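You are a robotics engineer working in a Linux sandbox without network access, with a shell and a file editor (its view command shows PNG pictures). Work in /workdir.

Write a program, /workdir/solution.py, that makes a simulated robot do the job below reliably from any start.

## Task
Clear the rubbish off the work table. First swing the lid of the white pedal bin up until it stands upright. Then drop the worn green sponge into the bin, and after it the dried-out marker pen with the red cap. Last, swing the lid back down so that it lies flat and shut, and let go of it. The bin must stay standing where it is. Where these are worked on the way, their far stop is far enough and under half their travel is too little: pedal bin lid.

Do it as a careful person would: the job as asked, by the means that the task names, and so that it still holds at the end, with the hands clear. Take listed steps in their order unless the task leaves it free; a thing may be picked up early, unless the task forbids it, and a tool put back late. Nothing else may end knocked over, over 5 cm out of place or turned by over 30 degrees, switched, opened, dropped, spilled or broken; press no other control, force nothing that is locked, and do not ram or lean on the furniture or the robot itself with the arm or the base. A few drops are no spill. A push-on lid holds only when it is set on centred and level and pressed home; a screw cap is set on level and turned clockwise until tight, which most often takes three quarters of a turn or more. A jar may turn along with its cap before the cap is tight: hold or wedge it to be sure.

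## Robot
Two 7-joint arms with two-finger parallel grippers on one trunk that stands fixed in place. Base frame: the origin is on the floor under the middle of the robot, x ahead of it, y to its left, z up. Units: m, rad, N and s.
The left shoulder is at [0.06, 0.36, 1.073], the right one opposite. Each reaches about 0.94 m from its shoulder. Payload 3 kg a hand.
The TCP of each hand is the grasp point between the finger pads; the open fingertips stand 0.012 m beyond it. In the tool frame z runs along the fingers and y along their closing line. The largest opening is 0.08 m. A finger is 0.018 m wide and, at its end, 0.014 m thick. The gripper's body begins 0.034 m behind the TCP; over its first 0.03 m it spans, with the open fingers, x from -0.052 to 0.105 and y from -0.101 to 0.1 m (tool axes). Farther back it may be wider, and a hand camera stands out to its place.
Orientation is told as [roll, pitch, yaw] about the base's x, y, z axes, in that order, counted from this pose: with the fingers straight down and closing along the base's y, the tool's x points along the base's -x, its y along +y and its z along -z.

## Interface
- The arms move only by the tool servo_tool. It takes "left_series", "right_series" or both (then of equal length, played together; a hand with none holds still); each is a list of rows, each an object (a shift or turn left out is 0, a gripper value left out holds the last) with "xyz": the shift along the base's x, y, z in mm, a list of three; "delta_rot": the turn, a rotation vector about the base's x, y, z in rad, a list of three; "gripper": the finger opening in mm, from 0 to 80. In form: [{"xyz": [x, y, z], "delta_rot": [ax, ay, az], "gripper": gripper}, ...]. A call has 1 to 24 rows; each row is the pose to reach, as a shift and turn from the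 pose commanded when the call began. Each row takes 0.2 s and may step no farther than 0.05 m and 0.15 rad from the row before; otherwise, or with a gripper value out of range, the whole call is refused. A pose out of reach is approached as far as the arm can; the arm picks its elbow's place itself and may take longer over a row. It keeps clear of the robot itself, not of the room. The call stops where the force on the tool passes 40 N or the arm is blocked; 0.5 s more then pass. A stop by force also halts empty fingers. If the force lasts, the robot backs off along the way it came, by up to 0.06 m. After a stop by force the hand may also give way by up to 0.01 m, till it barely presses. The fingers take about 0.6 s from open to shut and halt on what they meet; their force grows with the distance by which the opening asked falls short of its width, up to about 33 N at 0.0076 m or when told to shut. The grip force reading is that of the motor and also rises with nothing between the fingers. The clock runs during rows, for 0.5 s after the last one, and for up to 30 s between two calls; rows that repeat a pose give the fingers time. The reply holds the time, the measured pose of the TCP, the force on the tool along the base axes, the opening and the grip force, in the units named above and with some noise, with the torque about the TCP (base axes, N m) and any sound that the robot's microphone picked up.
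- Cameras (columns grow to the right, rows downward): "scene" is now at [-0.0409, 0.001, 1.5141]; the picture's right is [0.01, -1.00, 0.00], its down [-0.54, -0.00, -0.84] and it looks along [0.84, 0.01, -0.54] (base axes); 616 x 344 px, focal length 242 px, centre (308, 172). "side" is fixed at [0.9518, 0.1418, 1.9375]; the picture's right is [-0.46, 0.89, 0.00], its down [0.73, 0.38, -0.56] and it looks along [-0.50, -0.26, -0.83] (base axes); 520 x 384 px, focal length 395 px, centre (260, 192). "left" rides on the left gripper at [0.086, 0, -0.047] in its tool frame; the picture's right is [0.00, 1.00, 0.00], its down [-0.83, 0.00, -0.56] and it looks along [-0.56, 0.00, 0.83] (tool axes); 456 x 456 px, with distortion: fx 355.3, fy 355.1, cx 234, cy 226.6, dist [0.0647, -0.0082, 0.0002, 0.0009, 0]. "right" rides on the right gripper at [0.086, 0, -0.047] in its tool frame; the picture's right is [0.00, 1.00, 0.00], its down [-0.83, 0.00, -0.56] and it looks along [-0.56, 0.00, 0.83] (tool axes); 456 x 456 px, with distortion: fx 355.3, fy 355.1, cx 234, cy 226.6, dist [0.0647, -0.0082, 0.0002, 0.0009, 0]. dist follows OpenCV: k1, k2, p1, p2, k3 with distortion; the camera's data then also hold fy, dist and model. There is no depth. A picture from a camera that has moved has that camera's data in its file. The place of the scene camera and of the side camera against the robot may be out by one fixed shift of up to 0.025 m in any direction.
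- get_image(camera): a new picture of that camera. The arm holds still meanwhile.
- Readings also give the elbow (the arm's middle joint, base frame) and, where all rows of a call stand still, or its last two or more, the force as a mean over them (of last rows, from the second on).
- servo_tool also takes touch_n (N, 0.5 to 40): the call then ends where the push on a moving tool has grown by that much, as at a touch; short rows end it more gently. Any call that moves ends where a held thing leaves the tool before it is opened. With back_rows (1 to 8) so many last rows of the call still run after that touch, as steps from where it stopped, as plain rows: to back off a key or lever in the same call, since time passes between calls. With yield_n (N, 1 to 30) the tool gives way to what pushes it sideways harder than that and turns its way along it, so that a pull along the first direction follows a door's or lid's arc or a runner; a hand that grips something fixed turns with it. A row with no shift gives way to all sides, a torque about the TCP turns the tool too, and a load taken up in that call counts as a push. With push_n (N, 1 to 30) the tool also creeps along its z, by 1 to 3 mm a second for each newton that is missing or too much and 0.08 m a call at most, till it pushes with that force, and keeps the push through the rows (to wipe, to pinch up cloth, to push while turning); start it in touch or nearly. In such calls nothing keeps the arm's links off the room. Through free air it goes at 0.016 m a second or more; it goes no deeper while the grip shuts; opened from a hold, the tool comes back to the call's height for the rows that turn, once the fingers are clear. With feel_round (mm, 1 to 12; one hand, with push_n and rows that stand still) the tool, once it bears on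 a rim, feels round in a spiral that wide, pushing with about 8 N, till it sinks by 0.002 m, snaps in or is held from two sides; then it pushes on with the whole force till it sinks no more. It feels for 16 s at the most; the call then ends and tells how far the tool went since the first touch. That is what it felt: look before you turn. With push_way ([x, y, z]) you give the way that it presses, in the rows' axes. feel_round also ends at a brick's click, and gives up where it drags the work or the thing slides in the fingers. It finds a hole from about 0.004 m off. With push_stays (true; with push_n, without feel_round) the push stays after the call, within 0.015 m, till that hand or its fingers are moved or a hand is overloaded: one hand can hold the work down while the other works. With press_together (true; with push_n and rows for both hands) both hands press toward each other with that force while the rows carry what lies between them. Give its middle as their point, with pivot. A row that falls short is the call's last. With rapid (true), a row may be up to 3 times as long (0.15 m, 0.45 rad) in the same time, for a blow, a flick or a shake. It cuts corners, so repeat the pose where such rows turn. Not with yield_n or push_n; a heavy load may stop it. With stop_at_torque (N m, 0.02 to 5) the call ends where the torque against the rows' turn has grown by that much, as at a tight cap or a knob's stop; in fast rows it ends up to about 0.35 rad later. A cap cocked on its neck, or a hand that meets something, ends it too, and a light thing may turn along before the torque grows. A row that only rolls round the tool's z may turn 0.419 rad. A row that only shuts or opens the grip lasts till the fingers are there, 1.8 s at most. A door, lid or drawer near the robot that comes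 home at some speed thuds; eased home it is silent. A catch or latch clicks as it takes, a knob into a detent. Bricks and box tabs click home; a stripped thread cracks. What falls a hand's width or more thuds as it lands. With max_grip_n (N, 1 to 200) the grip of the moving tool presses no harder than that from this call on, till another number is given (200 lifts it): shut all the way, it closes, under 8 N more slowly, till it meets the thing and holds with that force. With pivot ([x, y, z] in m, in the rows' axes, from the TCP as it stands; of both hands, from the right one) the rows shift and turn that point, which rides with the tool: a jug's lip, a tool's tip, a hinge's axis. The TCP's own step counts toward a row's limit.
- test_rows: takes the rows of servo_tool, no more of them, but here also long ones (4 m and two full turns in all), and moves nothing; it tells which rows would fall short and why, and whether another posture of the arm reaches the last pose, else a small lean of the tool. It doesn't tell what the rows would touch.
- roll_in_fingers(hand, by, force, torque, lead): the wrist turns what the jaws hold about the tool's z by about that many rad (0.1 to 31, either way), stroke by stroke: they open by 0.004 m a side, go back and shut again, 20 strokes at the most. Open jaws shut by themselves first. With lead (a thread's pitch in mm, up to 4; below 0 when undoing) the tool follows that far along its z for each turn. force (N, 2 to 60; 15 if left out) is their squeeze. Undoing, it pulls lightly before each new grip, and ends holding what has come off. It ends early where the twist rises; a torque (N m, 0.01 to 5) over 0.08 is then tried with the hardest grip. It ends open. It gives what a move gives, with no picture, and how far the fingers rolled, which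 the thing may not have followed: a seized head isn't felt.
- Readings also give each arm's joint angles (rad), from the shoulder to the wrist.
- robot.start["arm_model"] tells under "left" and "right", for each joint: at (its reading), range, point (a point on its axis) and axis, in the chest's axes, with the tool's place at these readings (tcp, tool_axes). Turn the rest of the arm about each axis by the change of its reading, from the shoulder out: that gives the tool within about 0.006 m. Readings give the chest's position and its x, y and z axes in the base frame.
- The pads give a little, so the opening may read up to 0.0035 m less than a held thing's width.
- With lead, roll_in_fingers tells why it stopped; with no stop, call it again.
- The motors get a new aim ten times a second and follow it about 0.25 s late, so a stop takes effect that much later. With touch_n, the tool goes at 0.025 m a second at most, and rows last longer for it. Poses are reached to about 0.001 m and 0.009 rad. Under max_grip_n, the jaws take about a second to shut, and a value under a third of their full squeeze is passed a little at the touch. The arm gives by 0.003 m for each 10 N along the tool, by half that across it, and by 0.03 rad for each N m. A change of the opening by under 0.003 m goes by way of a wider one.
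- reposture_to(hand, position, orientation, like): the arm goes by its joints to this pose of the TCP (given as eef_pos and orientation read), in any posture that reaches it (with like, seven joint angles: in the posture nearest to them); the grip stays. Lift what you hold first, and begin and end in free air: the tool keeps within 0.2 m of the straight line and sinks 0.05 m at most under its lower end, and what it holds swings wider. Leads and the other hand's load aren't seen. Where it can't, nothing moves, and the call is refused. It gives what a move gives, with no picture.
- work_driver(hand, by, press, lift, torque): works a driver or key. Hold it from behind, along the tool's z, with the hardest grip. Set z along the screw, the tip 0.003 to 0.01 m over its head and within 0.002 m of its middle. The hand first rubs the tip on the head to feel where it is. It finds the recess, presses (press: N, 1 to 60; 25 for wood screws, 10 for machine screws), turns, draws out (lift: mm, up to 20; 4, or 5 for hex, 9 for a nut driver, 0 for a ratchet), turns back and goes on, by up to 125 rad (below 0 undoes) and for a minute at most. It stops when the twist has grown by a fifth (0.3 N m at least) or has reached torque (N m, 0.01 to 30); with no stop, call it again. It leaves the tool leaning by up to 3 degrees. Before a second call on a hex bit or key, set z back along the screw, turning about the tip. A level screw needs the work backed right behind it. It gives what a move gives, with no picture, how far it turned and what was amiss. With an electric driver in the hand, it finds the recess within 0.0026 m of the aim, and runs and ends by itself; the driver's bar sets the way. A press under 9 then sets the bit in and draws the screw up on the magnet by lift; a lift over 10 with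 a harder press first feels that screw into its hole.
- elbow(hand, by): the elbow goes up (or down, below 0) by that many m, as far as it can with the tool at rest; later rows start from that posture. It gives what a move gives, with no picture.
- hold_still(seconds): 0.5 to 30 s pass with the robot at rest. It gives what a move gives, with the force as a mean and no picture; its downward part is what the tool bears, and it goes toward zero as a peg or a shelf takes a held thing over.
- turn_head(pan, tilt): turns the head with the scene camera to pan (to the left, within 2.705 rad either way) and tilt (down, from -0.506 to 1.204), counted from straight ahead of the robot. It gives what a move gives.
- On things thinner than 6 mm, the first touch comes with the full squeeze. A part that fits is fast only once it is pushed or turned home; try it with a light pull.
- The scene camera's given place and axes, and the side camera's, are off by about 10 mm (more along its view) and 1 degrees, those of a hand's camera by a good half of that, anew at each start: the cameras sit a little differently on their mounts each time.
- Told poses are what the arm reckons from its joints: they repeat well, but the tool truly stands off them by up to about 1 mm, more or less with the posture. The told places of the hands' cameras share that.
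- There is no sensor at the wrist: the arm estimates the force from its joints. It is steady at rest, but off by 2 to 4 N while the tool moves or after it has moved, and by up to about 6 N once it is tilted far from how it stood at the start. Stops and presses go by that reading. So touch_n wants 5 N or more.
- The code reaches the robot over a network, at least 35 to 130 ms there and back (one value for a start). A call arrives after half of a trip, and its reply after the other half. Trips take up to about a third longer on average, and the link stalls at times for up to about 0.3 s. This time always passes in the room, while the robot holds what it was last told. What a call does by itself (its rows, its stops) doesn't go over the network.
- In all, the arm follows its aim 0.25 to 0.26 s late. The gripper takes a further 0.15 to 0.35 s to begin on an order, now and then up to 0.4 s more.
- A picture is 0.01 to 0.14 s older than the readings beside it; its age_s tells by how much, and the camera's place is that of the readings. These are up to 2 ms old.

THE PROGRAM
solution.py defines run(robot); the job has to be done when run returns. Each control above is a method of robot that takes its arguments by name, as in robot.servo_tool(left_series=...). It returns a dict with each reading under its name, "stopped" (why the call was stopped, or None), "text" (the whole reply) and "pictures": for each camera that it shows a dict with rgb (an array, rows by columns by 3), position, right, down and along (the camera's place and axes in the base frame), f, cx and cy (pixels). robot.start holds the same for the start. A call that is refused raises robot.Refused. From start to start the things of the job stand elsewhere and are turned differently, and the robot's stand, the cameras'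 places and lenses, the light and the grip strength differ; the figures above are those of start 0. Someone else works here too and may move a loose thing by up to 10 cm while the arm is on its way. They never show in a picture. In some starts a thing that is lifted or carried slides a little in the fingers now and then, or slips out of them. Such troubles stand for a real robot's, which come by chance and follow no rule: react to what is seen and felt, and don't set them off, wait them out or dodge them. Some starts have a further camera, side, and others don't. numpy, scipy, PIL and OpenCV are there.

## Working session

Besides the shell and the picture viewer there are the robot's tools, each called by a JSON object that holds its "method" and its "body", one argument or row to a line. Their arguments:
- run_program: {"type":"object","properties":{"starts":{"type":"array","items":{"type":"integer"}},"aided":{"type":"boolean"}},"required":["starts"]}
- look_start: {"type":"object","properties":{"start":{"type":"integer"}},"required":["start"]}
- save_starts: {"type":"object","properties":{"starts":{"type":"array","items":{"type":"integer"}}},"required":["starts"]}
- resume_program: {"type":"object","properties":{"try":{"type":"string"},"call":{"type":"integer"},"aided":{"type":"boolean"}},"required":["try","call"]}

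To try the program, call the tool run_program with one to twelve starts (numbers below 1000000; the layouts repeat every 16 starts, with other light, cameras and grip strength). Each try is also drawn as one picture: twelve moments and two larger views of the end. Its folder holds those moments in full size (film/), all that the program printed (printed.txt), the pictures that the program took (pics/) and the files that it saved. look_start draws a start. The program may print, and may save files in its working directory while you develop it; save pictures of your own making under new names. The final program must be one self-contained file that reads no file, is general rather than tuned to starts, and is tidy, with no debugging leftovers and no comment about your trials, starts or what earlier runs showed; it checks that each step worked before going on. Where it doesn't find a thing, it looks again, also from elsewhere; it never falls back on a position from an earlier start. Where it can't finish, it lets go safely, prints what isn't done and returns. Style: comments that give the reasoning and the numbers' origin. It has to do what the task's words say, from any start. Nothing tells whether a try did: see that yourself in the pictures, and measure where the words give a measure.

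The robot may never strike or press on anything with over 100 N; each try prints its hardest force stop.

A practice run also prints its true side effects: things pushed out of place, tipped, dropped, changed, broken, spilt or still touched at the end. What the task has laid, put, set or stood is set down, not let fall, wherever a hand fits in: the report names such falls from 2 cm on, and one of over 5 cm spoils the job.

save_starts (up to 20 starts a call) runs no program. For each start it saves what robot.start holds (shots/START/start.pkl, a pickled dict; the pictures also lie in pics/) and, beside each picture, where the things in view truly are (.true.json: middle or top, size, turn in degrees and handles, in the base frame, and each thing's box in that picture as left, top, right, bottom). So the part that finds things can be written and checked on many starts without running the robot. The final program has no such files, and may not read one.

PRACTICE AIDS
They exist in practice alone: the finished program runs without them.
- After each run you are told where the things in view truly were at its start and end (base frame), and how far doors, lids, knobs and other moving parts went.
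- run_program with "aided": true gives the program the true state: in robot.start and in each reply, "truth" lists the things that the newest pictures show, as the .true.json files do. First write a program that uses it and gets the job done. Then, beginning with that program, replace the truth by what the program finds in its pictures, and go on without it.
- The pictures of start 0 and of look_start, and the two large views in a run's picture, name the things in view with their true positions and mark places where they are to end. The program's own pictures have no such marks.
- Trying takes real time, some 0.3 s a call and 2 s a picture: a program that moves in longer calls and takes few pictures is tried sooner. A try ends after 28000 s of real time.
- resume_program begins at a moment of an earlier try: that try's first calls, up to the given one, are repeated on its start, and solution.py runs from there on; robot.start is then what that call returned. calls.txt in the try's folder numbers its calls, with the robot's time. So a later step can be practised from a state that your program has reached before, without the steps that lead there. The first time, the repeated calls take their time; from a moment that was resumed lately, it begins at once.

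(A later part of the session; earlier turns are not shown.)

View /tmp/m_scene0.png

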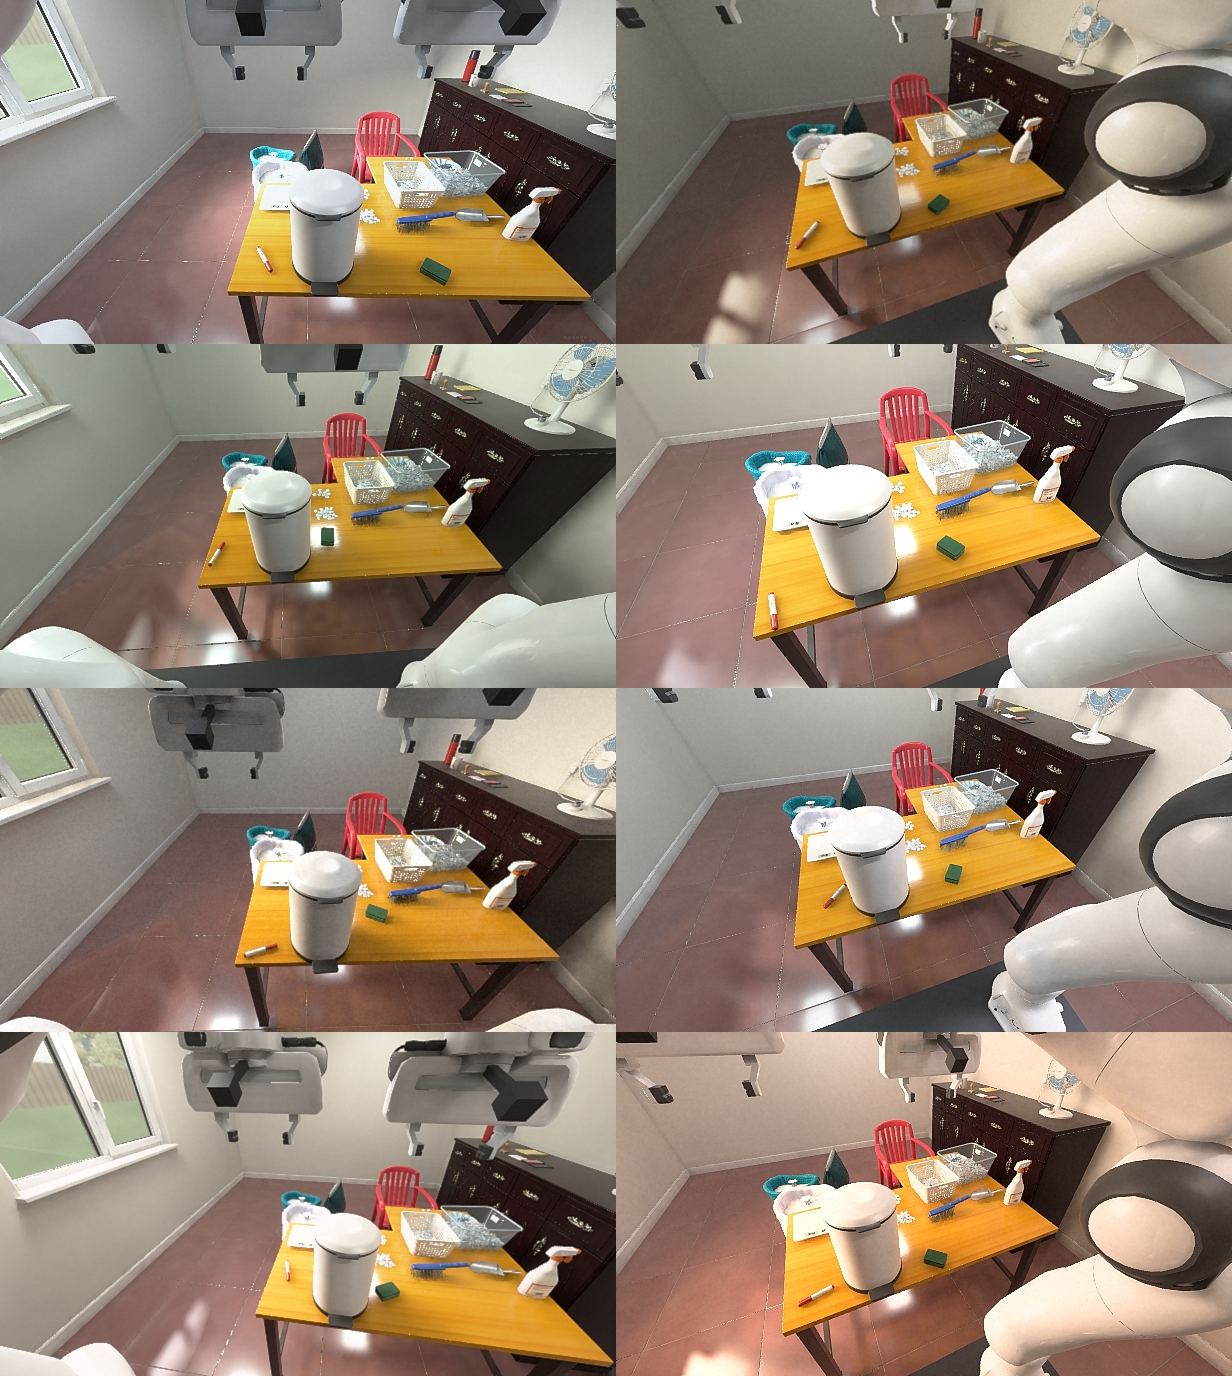

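View /tmp/m_scene1.png

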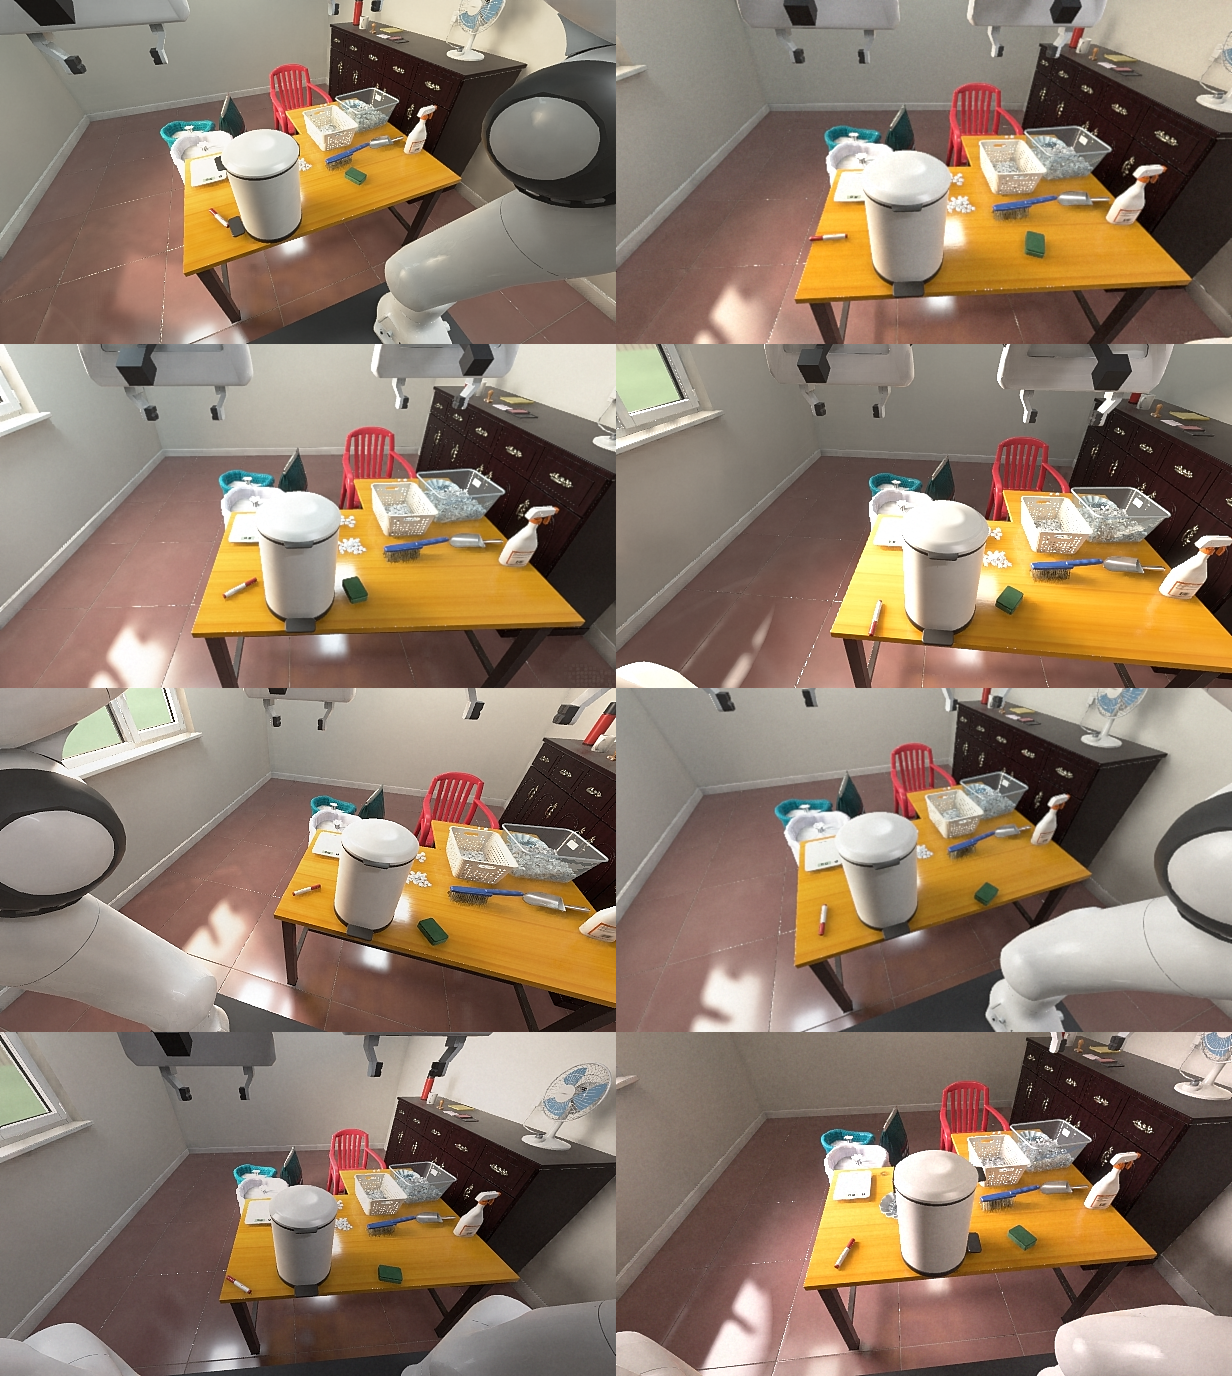

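View /tmp/m_left1.png

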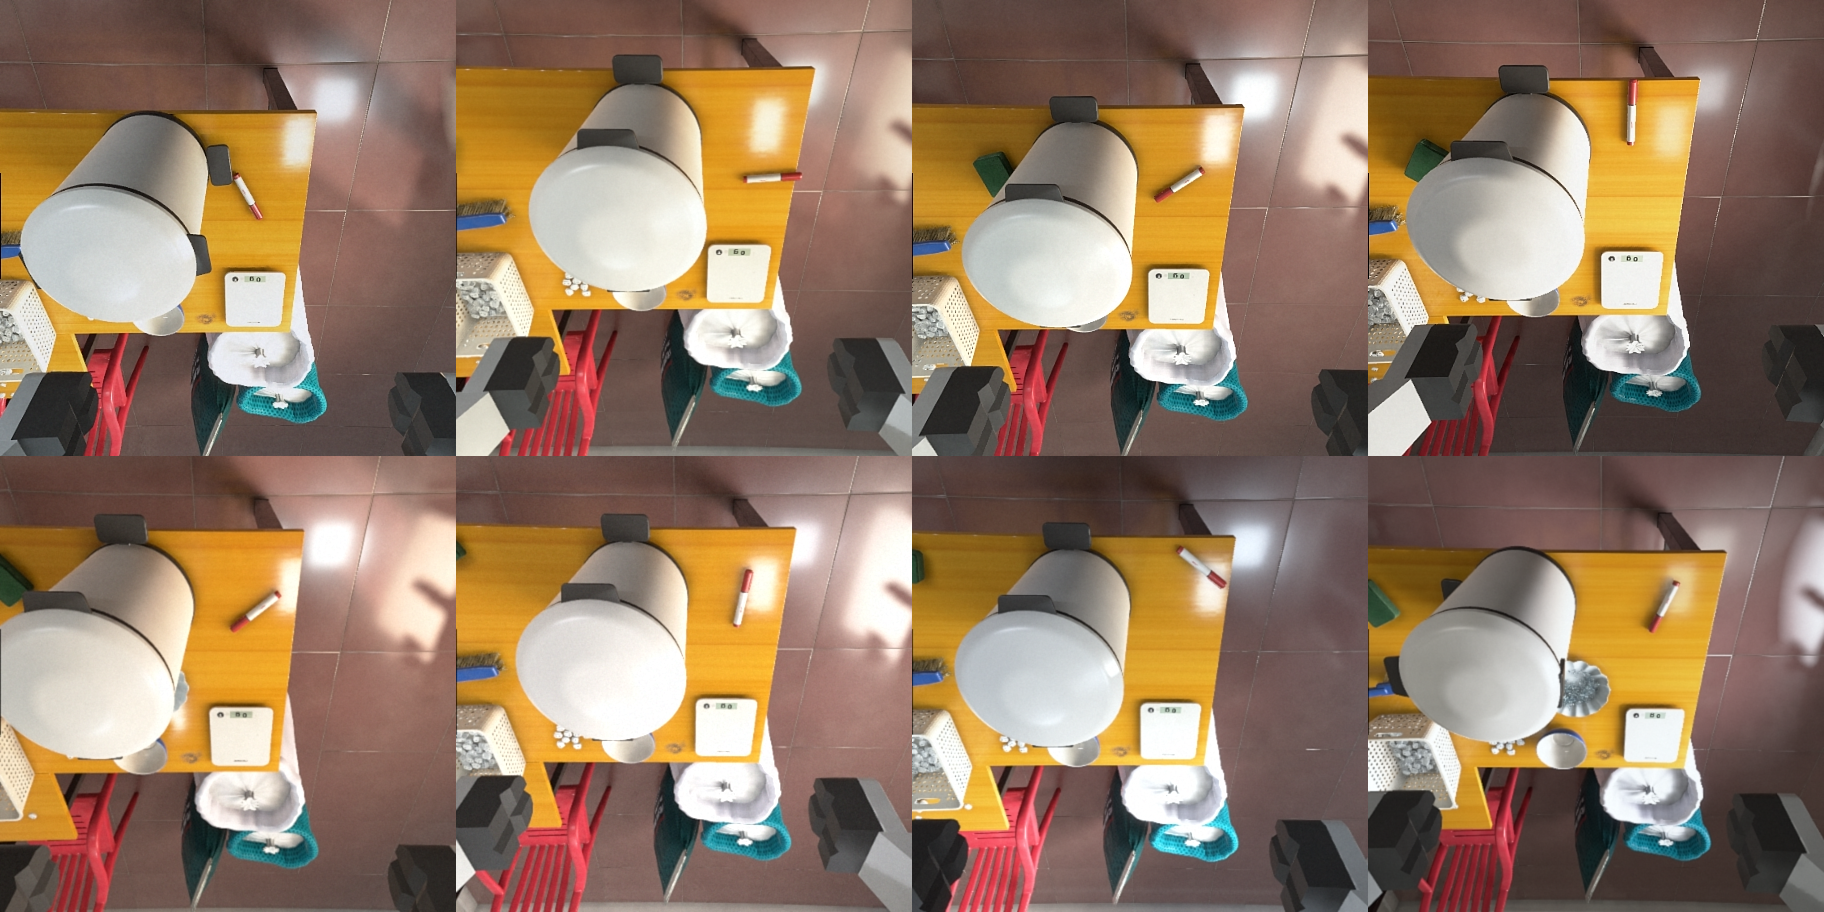

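View /tmp/m_right1.png

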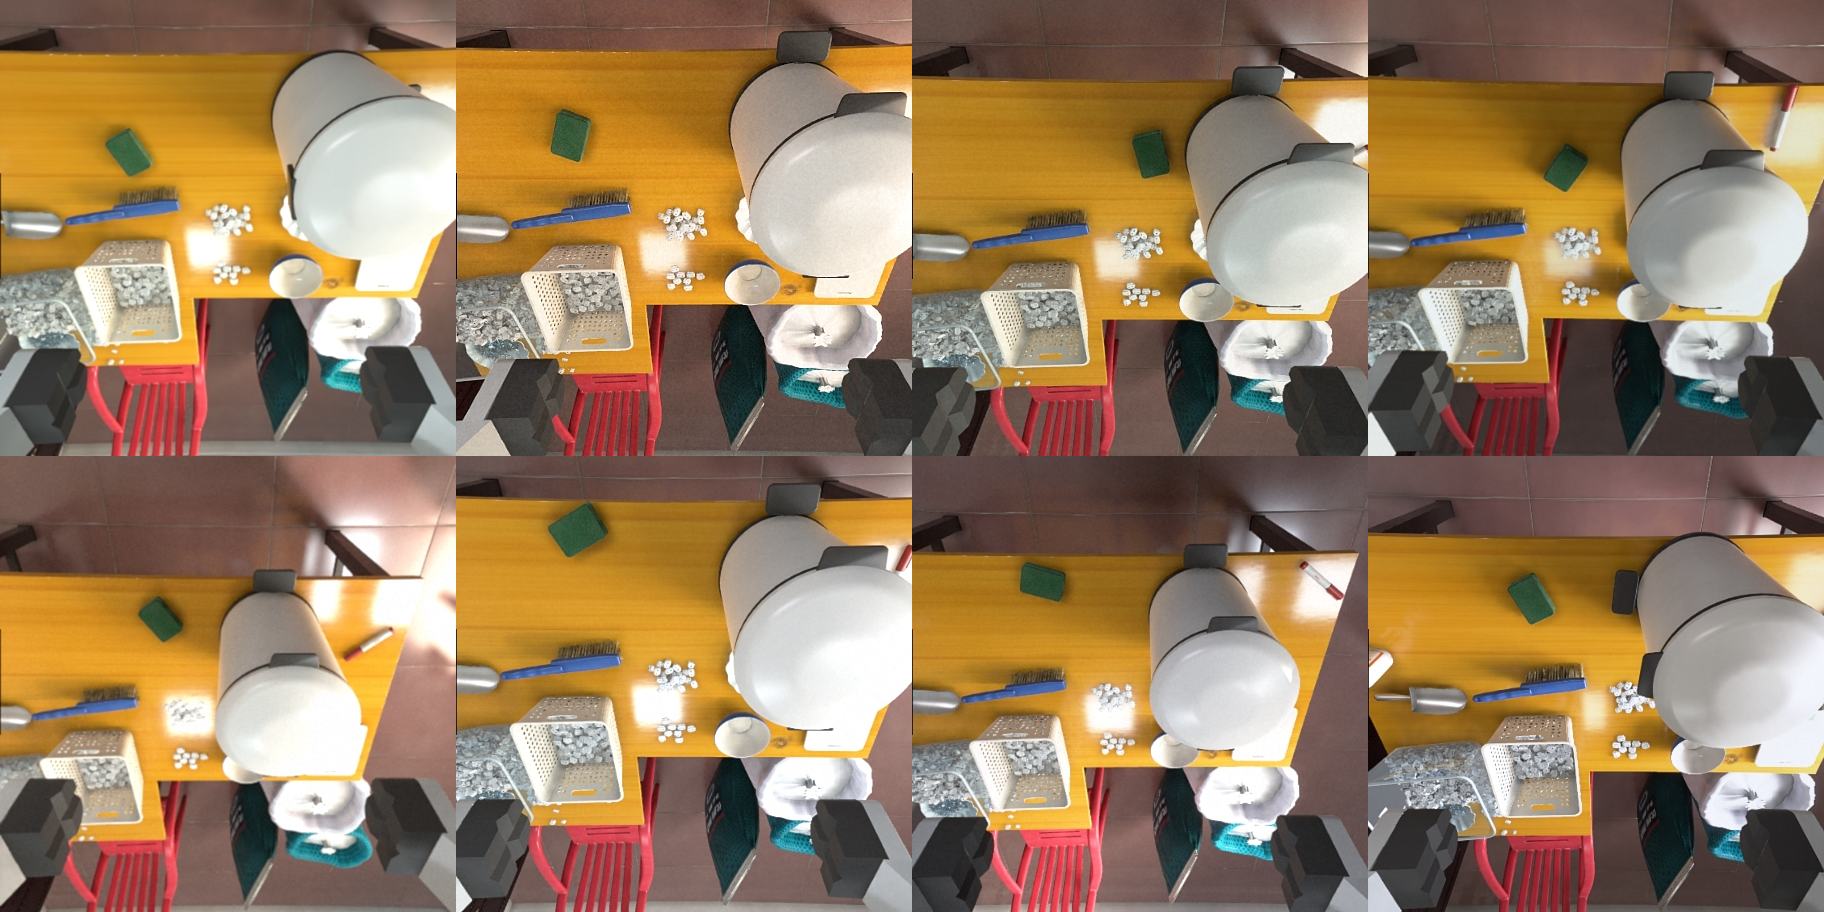

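```bash
mkdir -p /workdir/dev && cd /workdir && cat > dev/base.py <<'EOF'
import numpy as np, cv2, pickle, time
from scipy.spatial.transform import Rotation as Rot
R0 = np.diag([-1.0, 1.0, -1.0])
def unit(v):
    v=np.asarray(v,float); return v/np.linalg.norm(v)
def rotv(v): return Rot.from_rotvec(np.asarray(v,float)).as_matrix()
def vecof(R): return Rot.from_matrix(R).as_rotvec()
def frame(z,y):
    z=unit(z); y=np.asarray(y,float); y=unit(y-z*(y@z)); return np.column_stack([np.cross(y,z),y,z])
class B:
    def __init__(s,robot):
        s.r=robot; s.last=robot.start; s.log=[]
    def pose(s,h):
        return np.array(s.last[h+'_eef_pos']), Rot.from_euler('xyz',s.last[h+'_orientation']).as_matrix()@R0
    def rows(s,h,poses,grip=None,step=0.04,turn=0.12):
        p,R=s.pose(h); out=[]
        for q,Q in poses:
            q=np.asarray(q,float); w=vecof(Q@R.T)
            n=max(1,int(np.ceil(max(np.linalg.norm(q-p)/step,np.linalg.norm(w)/turn))))
            for i in range(1,n+1): out.append((p+(q-p)*i/n, rotv(w*i/n)@R))
            p,R=q,Q
        return out
    def go(s,h,poses,grip=None,step=0.04,turn=0.12,**kw):
        pts=s.rows(h,poses,grip,step,turn)
        while pts:
            p,R=s.pose(h); ch,pts=pts[:24],pts[24:]
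            rows=[dict(xyz=((q-p)*1000).tolist(),delta_rot=vecof(Q@R.T).tolist()) for q,Q in ch]
            if grip is not None:
                for r in rows: r['gripper']=grip
            s.last=s.r.servo_tool(**{h+'_series':rows},**kw)
            if s.last['stopped']: print('STOP',s.last['stopped']); break
        p,R=s.pose(h)
        print(h,'at',p.round(4),'err',(np.linalg.norm(p-poses[-1][0])*1000).round(1),np.degrees(np.linalg.norm(vecof(R@poses[-1][1].T))).round(1),'q',s.last[h+'_joint angles'],'F',s.last[h+'_contact_force'],'open',s.last[h+'_opening'],'t',s.last['t'])
        return s.last
    def test(s,h,poses):
        p,R=s.pose(h)
        rows=[dict(xyz=((np.array(q)-p)*1000).tolist(),delta_rot=vecof(Q@R.T).tolist()) for q,Q in poses]
        return s.r.test_rows(**{h+'_series':rows})
    def pic(s,c):
        r=s.r.get_image(camera=c); s.last=r if 'left_eef_pos' in r else s.last
        s.log.append({k:v for k,v in r.items()}); return r['pictures'][c]
    def save(s): pickle.dump(s.log,open('log.pkl','wb'))
def truth(d): return {t['name']:t for t in d['truth']}
EOF
cat > dev/e1.py <<'EOF'
def run(robot):
    b=B(robot)
    print(type(robot.start['truth']))
    tr=robot.start['truth']
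    T={t['name']:t for t in (tr['things'] if isinstance(tr,dict) else tr)}
    H=np.array(T['pedal bin lid']['handles'][0])
    print(H)
    r=b.go('left',[([0.35,0.42,1.35],R0)])
    print(r.keys()); print(r['text']); print(r['pictures'].keys())
    b.go('right',[(H+[-0.02,0,0.14],R0)])
    b.pic('right')
    R=frame([0.5,0.5,-0.5],[-1,1,0])
    r=b.test('right',[(H+[-0.06,-0.06,0.06],R)])
    print(r.keys()); print(r['text'])
    b.go('right',[(H+[-0.06,-0.06,0.06],R)]); b.pic('right')
    R=frame([0.5,0.8,-0.5],[-0.8,0.5,0])
    b.go('right',[(H+[-0.07,-0.10,0.02],R)]); b.pic('right')
    R=frame([0.5,0.8,-0.2],[-0.8,0.5,0])
    b.go('right',[(H+[-0.07,-0.10,0.02],R)]); b.pic('right')
    R=frame([0.8,0.6,0],[0,0,-1])
    r=b.test('right',[(H+[-0.06,-0.05,0.0],R)]); print(r['text'])
    R2=frame([0.8,0.6,0],[0,0,1])
    r=b.test('right',[(H+[-0.06,-0.05,0.0],R2)]); print(r['text'])
    b.go('right',[(H+[-0.06,-0.05,0.0],R)]); b.pic('right'); b.pic('scene'); r=b.pic('side')
    print(b.last['text'])
    b.save()
EOF
cat dev/base.py dev/e1.py > solution.py
```

```text
(no output)
```

{"method": "run_program", "body": {
  "starts": [0],
  "aided": true
}}

```text
start 0: the program ran to its end; ended at 12 s after 16 calls; force stops 0; side effects: none; picture: runs/002_start0/film.png
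truly, at the start (base frame, m): pedal bin lid middle [0.599, -0.05, 1.063], turned to -0.0 degrees (shut 0.0, open 94.0); sponge middle [0.545, -0.48, 0.716]; pedal bin middle [0.6, -0.05, 0.872], turned -90.0 degrees; marker pen middle [0.595, 0.188, 0.709], turned -147.0 degrees
truly, at the end (base frame, m): pedal bin lid middle [0.599, -0.05, 1.063], turned to -0.0 degrees (shut 0.0, open 94.0); sponge middle [0.545, -0.48, 0.716]; pedal bin middle [0.6, -0.05, 0.872], turned -90.0 degrees; marker pen middle [0.595, 0.188, 0.709], turned -147.0 degrees; pedal middle [0.45, -0.05, 0.739], turned to -0.0 degrees (shut 0.0, open 6.0)
truly, parts that move: pedal bin lid turns from 0 (shut) to 94 (open) degrees: -0 at the start, -0 to -0 on the way, -0 at the end; pedal turns from 0 (shut) to 6 (open) degrees: -0 at the start, -0 to -0 on the way, -0 at the end
turn about the tool's z of: [6.283, -4.189]
chest position: [-0.0001, -0.0003, 1.0729]
chest axes: [[1.0, 0.0, 0.0], [0.0, 1.0, 0.0003], [0.0, -0.0003, 1.0]]
head pan, tilt: [0.009, 0.567]
dict_keys([])
right at [ 0.4432 -0.0495  1.1909] err 0.5 0.1 q [0.304, -0.232, 0.339, 2.004, 0.079, 1.358, 0.614] F [-0.7, 0.5, -0.5] open 0.0799 t 5.1
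dict_keys(['stopped', 'text', 'every row is in reach', 'truth', 'pictures'])
every row is in reach
right at [ 0.4034 -0.1102  1.1108] err 0.5 0.2 q [0.925, -0.674, -0.272, 2.998, 0.229, -0.161, -0.405] F [-1.1, -1.1, -1.8] open 0.0799 t 8.0
right at [ 0.392  -0.1495  1.0715] err 1.2 0.6 q [1.436, -1.04, -0.784, 3.03, 1.018, -0.298, -1.618] F [0.5, 0.9, -3.1] open 0.0799 t 9.4
right at [ 0.3941 -0.1506  1.0713] err 1.3 9.5 q [1.667, -1.332, -0.995, 3.032, 1.014, -0.572, -1.827] F [-1.3, -0.4, -2.5] open 0.0799 t 10.4
right hand would fall short: row 1 (row 1: joint 4, 6 at its end (1 is at the shoulder); short by 0.054 m and 1.536 rad; no clear posture reaches the last pose from here; it does with the tool turned by [0.157, -0.209, 0.0] rad about the base axes)
right hand would fall short: row 1 (row 1: joint 4, 6 at its end (1 is at the shoulder); short by 0.054 m and 1.641 rad; no clear posture reaches the last pose from here; it does with the tool turned by [-0.157, 0.209, 0.0] rad about the base axes)
right at [ 0.3945 -0.1498  1.0717] err 54.6 88.6 q [1.667, -1.312, -0.988, 3.032, 1.009, -0.571, -1.838] F [-0.1, -0.3, -2.2] open 0.0799 t 11.4
t: 11.4
left_eef_pos: [0.3496, 0.4198, 1.3499]
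left_orientation: [0.0, 0.0, 0.002]
left_contact_force: [1.3, 0.9, 1.1]
left_wrist_torque: [0.0, 0.29, 0.05]
left_opening: 0.0799
left_grasp_force: 0.0
left_joint angles: [0.565, -0.792, -0.379, 1.96, -0.284, 1.923, 0.194]
left_elbow: [-0.0681, 0.4781, 1.3501]
right_eef_pos: [0.3945, -0.1498, 1.0717]
right_orientation: [-0.067, -1.187, 1.08]
right_contact_force: [-0.1, -0.3, -2.2]
right_wrist_torque: [0.43, 0.03, -0.12]
right_opening: 0.0799
right_grasp_force: 0.2
right_joint angles: [1.667, -1.312, -0.988, 3.032, 1.009, -0.571, -1.838]
right_elbow: [0.1571, -0.646, 1.1981]
right hand out of reach, approached as far as the arm can: row 1 (row 1: joint 4, 6 at its end (1 is at the shoulder); short by 0.004 m and 0.087 rad)
right joints allow a turn about the tool's z of: [3.84, -1.745]
chest position: [-0.0002, 0.0001, 1.0729]
chest axes: [[1.0, 0.0, 0.0001], [0.0, 1.0, -0.0001], [-0.0001, 0.0001, 1.0]]
head pan, tilt: [0.009, 0.567]
```

```bash
cd /workdir; ls runs/002_start0 runs/002_start0/pics; cat runs/002_start0/calls.txt | cut -c1-200; head -30 runs/002_start0/printed.txt; python3 -c "
import pickle
from PIL import Image
L=pickle.load(open('runs/002_start0/log.pkl','rb'))
M=Image.new('RGB',(456*4,456*2))
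for i,r in enumerate(L[:7]):
    p=list(r['pictures'].values())[0]
    if i==4: continue
    j=i if i<4 else (4 if i==5 else 6)
    M.paste(Image.fromarray(p['rgb']),(456*(j%4),456*(j//4)))
M.save('/tmp/a.png')
"
```

```text
runs/002_start0:
calls.txt
film
film.png
log.pkl
pics
printed.txt
solution.py

runs/002_start0/pics:
000_left.json
000_left.png
000_right.json
000_right.png
000_scene.json
000_scene.png
000_side.json
000_side.png
004_right.json
004_right.png
007_right.json
007_right.png
009_right.json
009_right.png
012_right.json
012_right.png
016_right.json
016_right.png
017_scene.json
017_scene.png
018_side.json
018_side.png
1 2.6 s servo_tool
2 5.1 s servo_tool
3 5.1 s get_image
4 5.2 s test_rows
5 8.0 s servo_tool
6 8.1 s get_image
7 9.4 s servo_tool
8 9.5 s get_image
9 10.4 s servo_tool
10 10.5 s get_image
11 10.6 s test_rows
12 10.6 s test_rows
13 11.4 s servo_tool
14 11.4 s get_image
15 11.5 s get_image
16 11.5 s get_image
<class 'list'>
[ 0.463 -0.05   1.051]
left at [0.3496 0.4191 1.3498] err 1.0 0.1 q [0.567, -0.792, -0.38, 1.958, -0.283, 1.923, 0.194] F [0.7, 0.7, 1.5] open 0.0799 t 2.6
dict_keys(['stopped', 'text', 't', 'left_eef_pos', 'left_orientation', 'left_contact_force', 'left_wrist_torque', 'left_opening', 'left_grasp_force', 'left_joint angles', 'left_elbow', 'right_eef_pos', 'right_orientation', 'right_contact_force', 'right_wrist_torque', 'right_opening', 'right_grasp_force', 'right_joint angles', 'right_elbow', "left joints allow a turn about the tool's z of", 'chest position', 'chest axes', 'head pan, tilt', 'truth', 'pictures'])
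t: 2.6
left_eef_pos: [0.3496, 0.4191, 1.3498]
left_orientation: [-0.002, 0.0, 0.0]
left_contact_force: [0.7, 0.7, 1.5]
left_wrist_torque: [-0.07, 0.17, 0.1]
left_opening: 0.0799
left_grasp_force: 0.0
left_joint angles: [0.567, -0.792, -0.38, 1.958, -0.283, 1.923, 0.194]
left_elbow: [-0.0679, 0.4779, 1.349]
right_eef_pos: [0.3465, -0.2194, 1.4672]
right_orientation: [0.002, 0.0, 0.002]
right_contact_force: [0.0, -1.3, -0.9]
right_wrist_torque: [0.11, 0.07, 0.12]
right_opening: 0.0799
right_grasp_force: 0.1
right_joint angles: [0.26, -0.403, 0.113, 1.395, 0.054, 2.145, 0.393]
right_elbow: [0.011, -0.3631, 1.396]
left joints allow a turn about the tool's z of: [6.283, -4.189]
chest position: [-0.0001, -0.0003, 1.0729]
chest axes: [[1.0, 0.0, 0.0], [0.0, 1.0, 0.0003], [0.0, -0.0003, 1.0]]
head pan, tilt: [0.009, 0.567]
dict_keys([])
right at [ 0.4432 -0.0495  1.1909] err 0.5 0.1 q [0.304, -0.232, 0.339, 2.004, 0.079, 1.358, 0.614] F [-0.7, 0.5, -0.5] open 0.0799 t 5.1
dict_keys(['stopped', 'text', 'every row is in reach', 'truth', 'pictures'])
every row is in reach
right at [ 0.4034 -0.1102  1.1108] err 0.5 0.2 q [0.925, -0.674, -0.272, 2.998, 0.229, -0.161, -0.405] F [-1.1, -1.1, -1.8] open 0.0799 t 8.0
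```

View /tmp/a.png

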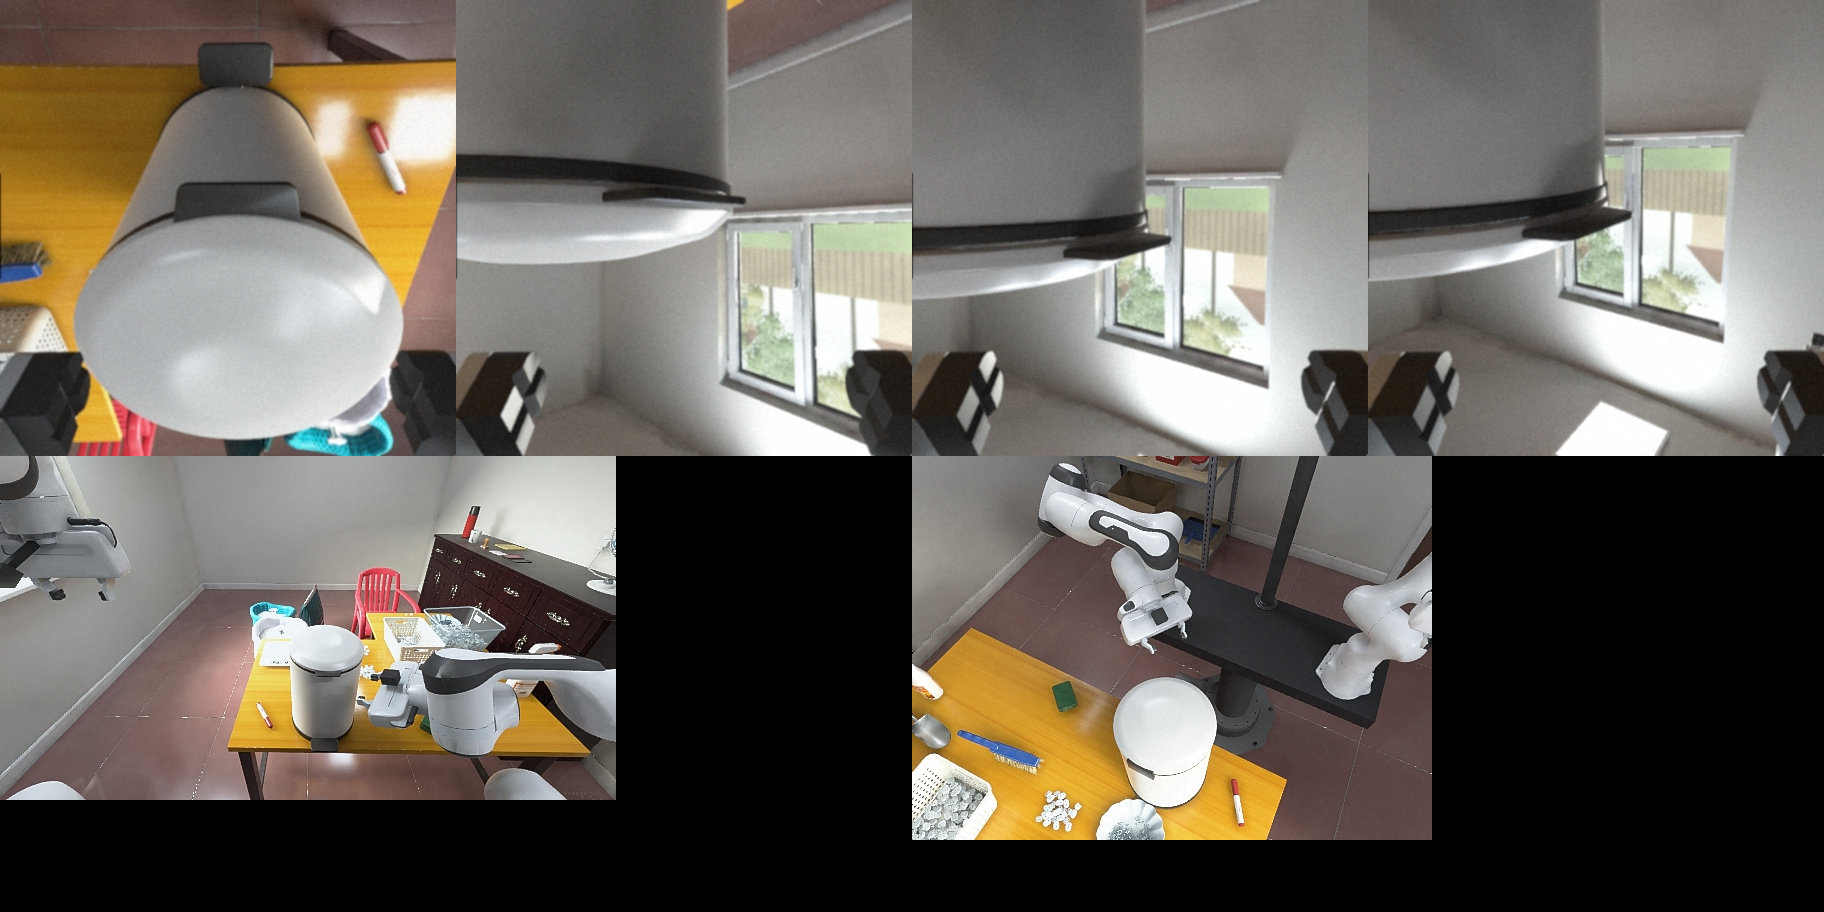

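```bash
cd /workdir; cat > dev/cam.py <<'EOF'
import numpy as np, cv2
def project(p, X):
    X=np.asarray(X,float); d=X-p['position']
    x=d@p['right']; y=d@p['down']; z=d@p['along']
    x=x/z; y=y/z
    if 'dist' in p:
        k1,k2,p1,p2,k3=p['dist']; r2=x*x+y*y; g=1+r2*(k1+r2*(k2+r2*k3))
        x,y=x*g+2*p1*x*y+p2*(r2+2*x*x), y*g+p1*(r2+2*y*y)+2*p2*x*y
    return np.stack([p['cx']+p['f']*x,p['cy']+p.get('fy',p['f'])*y],-1)
def ortho(p,c,z,half,res):
    n=int(2*half/res); g=(np.arange(n)-n/2+.5)*res
    X=np.stack(np.broadcast_arrays(c[0]-g[:,None],c[1]-g[None,:],z),-1)
    uv=project(p,X).astype(np.float32)
    return cv2.remap(p['rgb'],uv[...,0],uv[...,1],cv2.INTER_CUBIC)
EOF
python3 -c "
import sys; sys.path.insert(0,'dev')
from cam import *
import pickle
from PIL import Image
L=pickle.load(open('runs/002_start0/log.pkl','rb'))
p=L[0]['pictures']['right']; print({k:v for k,v in p.items() if k!='rgb'})
o=ortho(p,[0.58,-0.05],1.053,0.2,0.0005).copy()
for i in range(0,800,100): o[i,::4]=[255,0,0]; o[::4,i]=[255,0,0]
cv2.circle(o,(400,360),250,(0,255,0),1)
ims=[o]
for k in (1,3):
    p=L[k]['pictures']['right']; im=cv2.resize(p['rgb'][100:300,60:300],None,fx=4,fy=4,interpolation=cv2.INTER_CUBIC)
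    a=np.radians(np.arange(120,260,4))
    for z,c in ((1.035,(255,0,0)),(1.045,(0,255,0)),(1.055,(0,0,255)),(1.065,(255,255,0))):
        uv=(project(p,np.stack([0.6+.125*np.cos(a),-.05+.125*np.sin(a),z+0*a],-1))-[60,100]+.5)*4
        for u in uv: cv2.circle(im,(int(u[0]),int(u[1])),1,c,-1)
    for X in ([0.45,-0.05,1.051],[0.45,-0.09,1.051],[0.45,-0.01,1.051]):
        u=(project(p,X)-[60,100]+.5)*4; cv2.circle(im,(int(u[0]),int(u[1])),2,(255,0,255),-1)
    ims.append(im)
Image.fromarray(np.hstack(ims[:2])).save('/tmp/a.png')
"
```

```text
{'position': array([ 0.3575, -0.05  ,  1.2376]), 'right': array([1.0e-04, 1.0e+00, 1.5e-03]), 'down': array([ 0.8282, -0.0009,  0.5604]), 'along': array([ 0.5604,  0.0013, -0.8282]), 'f': 355.3, 'cx': 234.0, 'cy': 226.6, 'fy': 355.1, 'dist': array([ 0.0647, -0.0082,  0.0002,  0.0009,  0.    ]), 'model': 'radial', 'age_s': 0.028}
```

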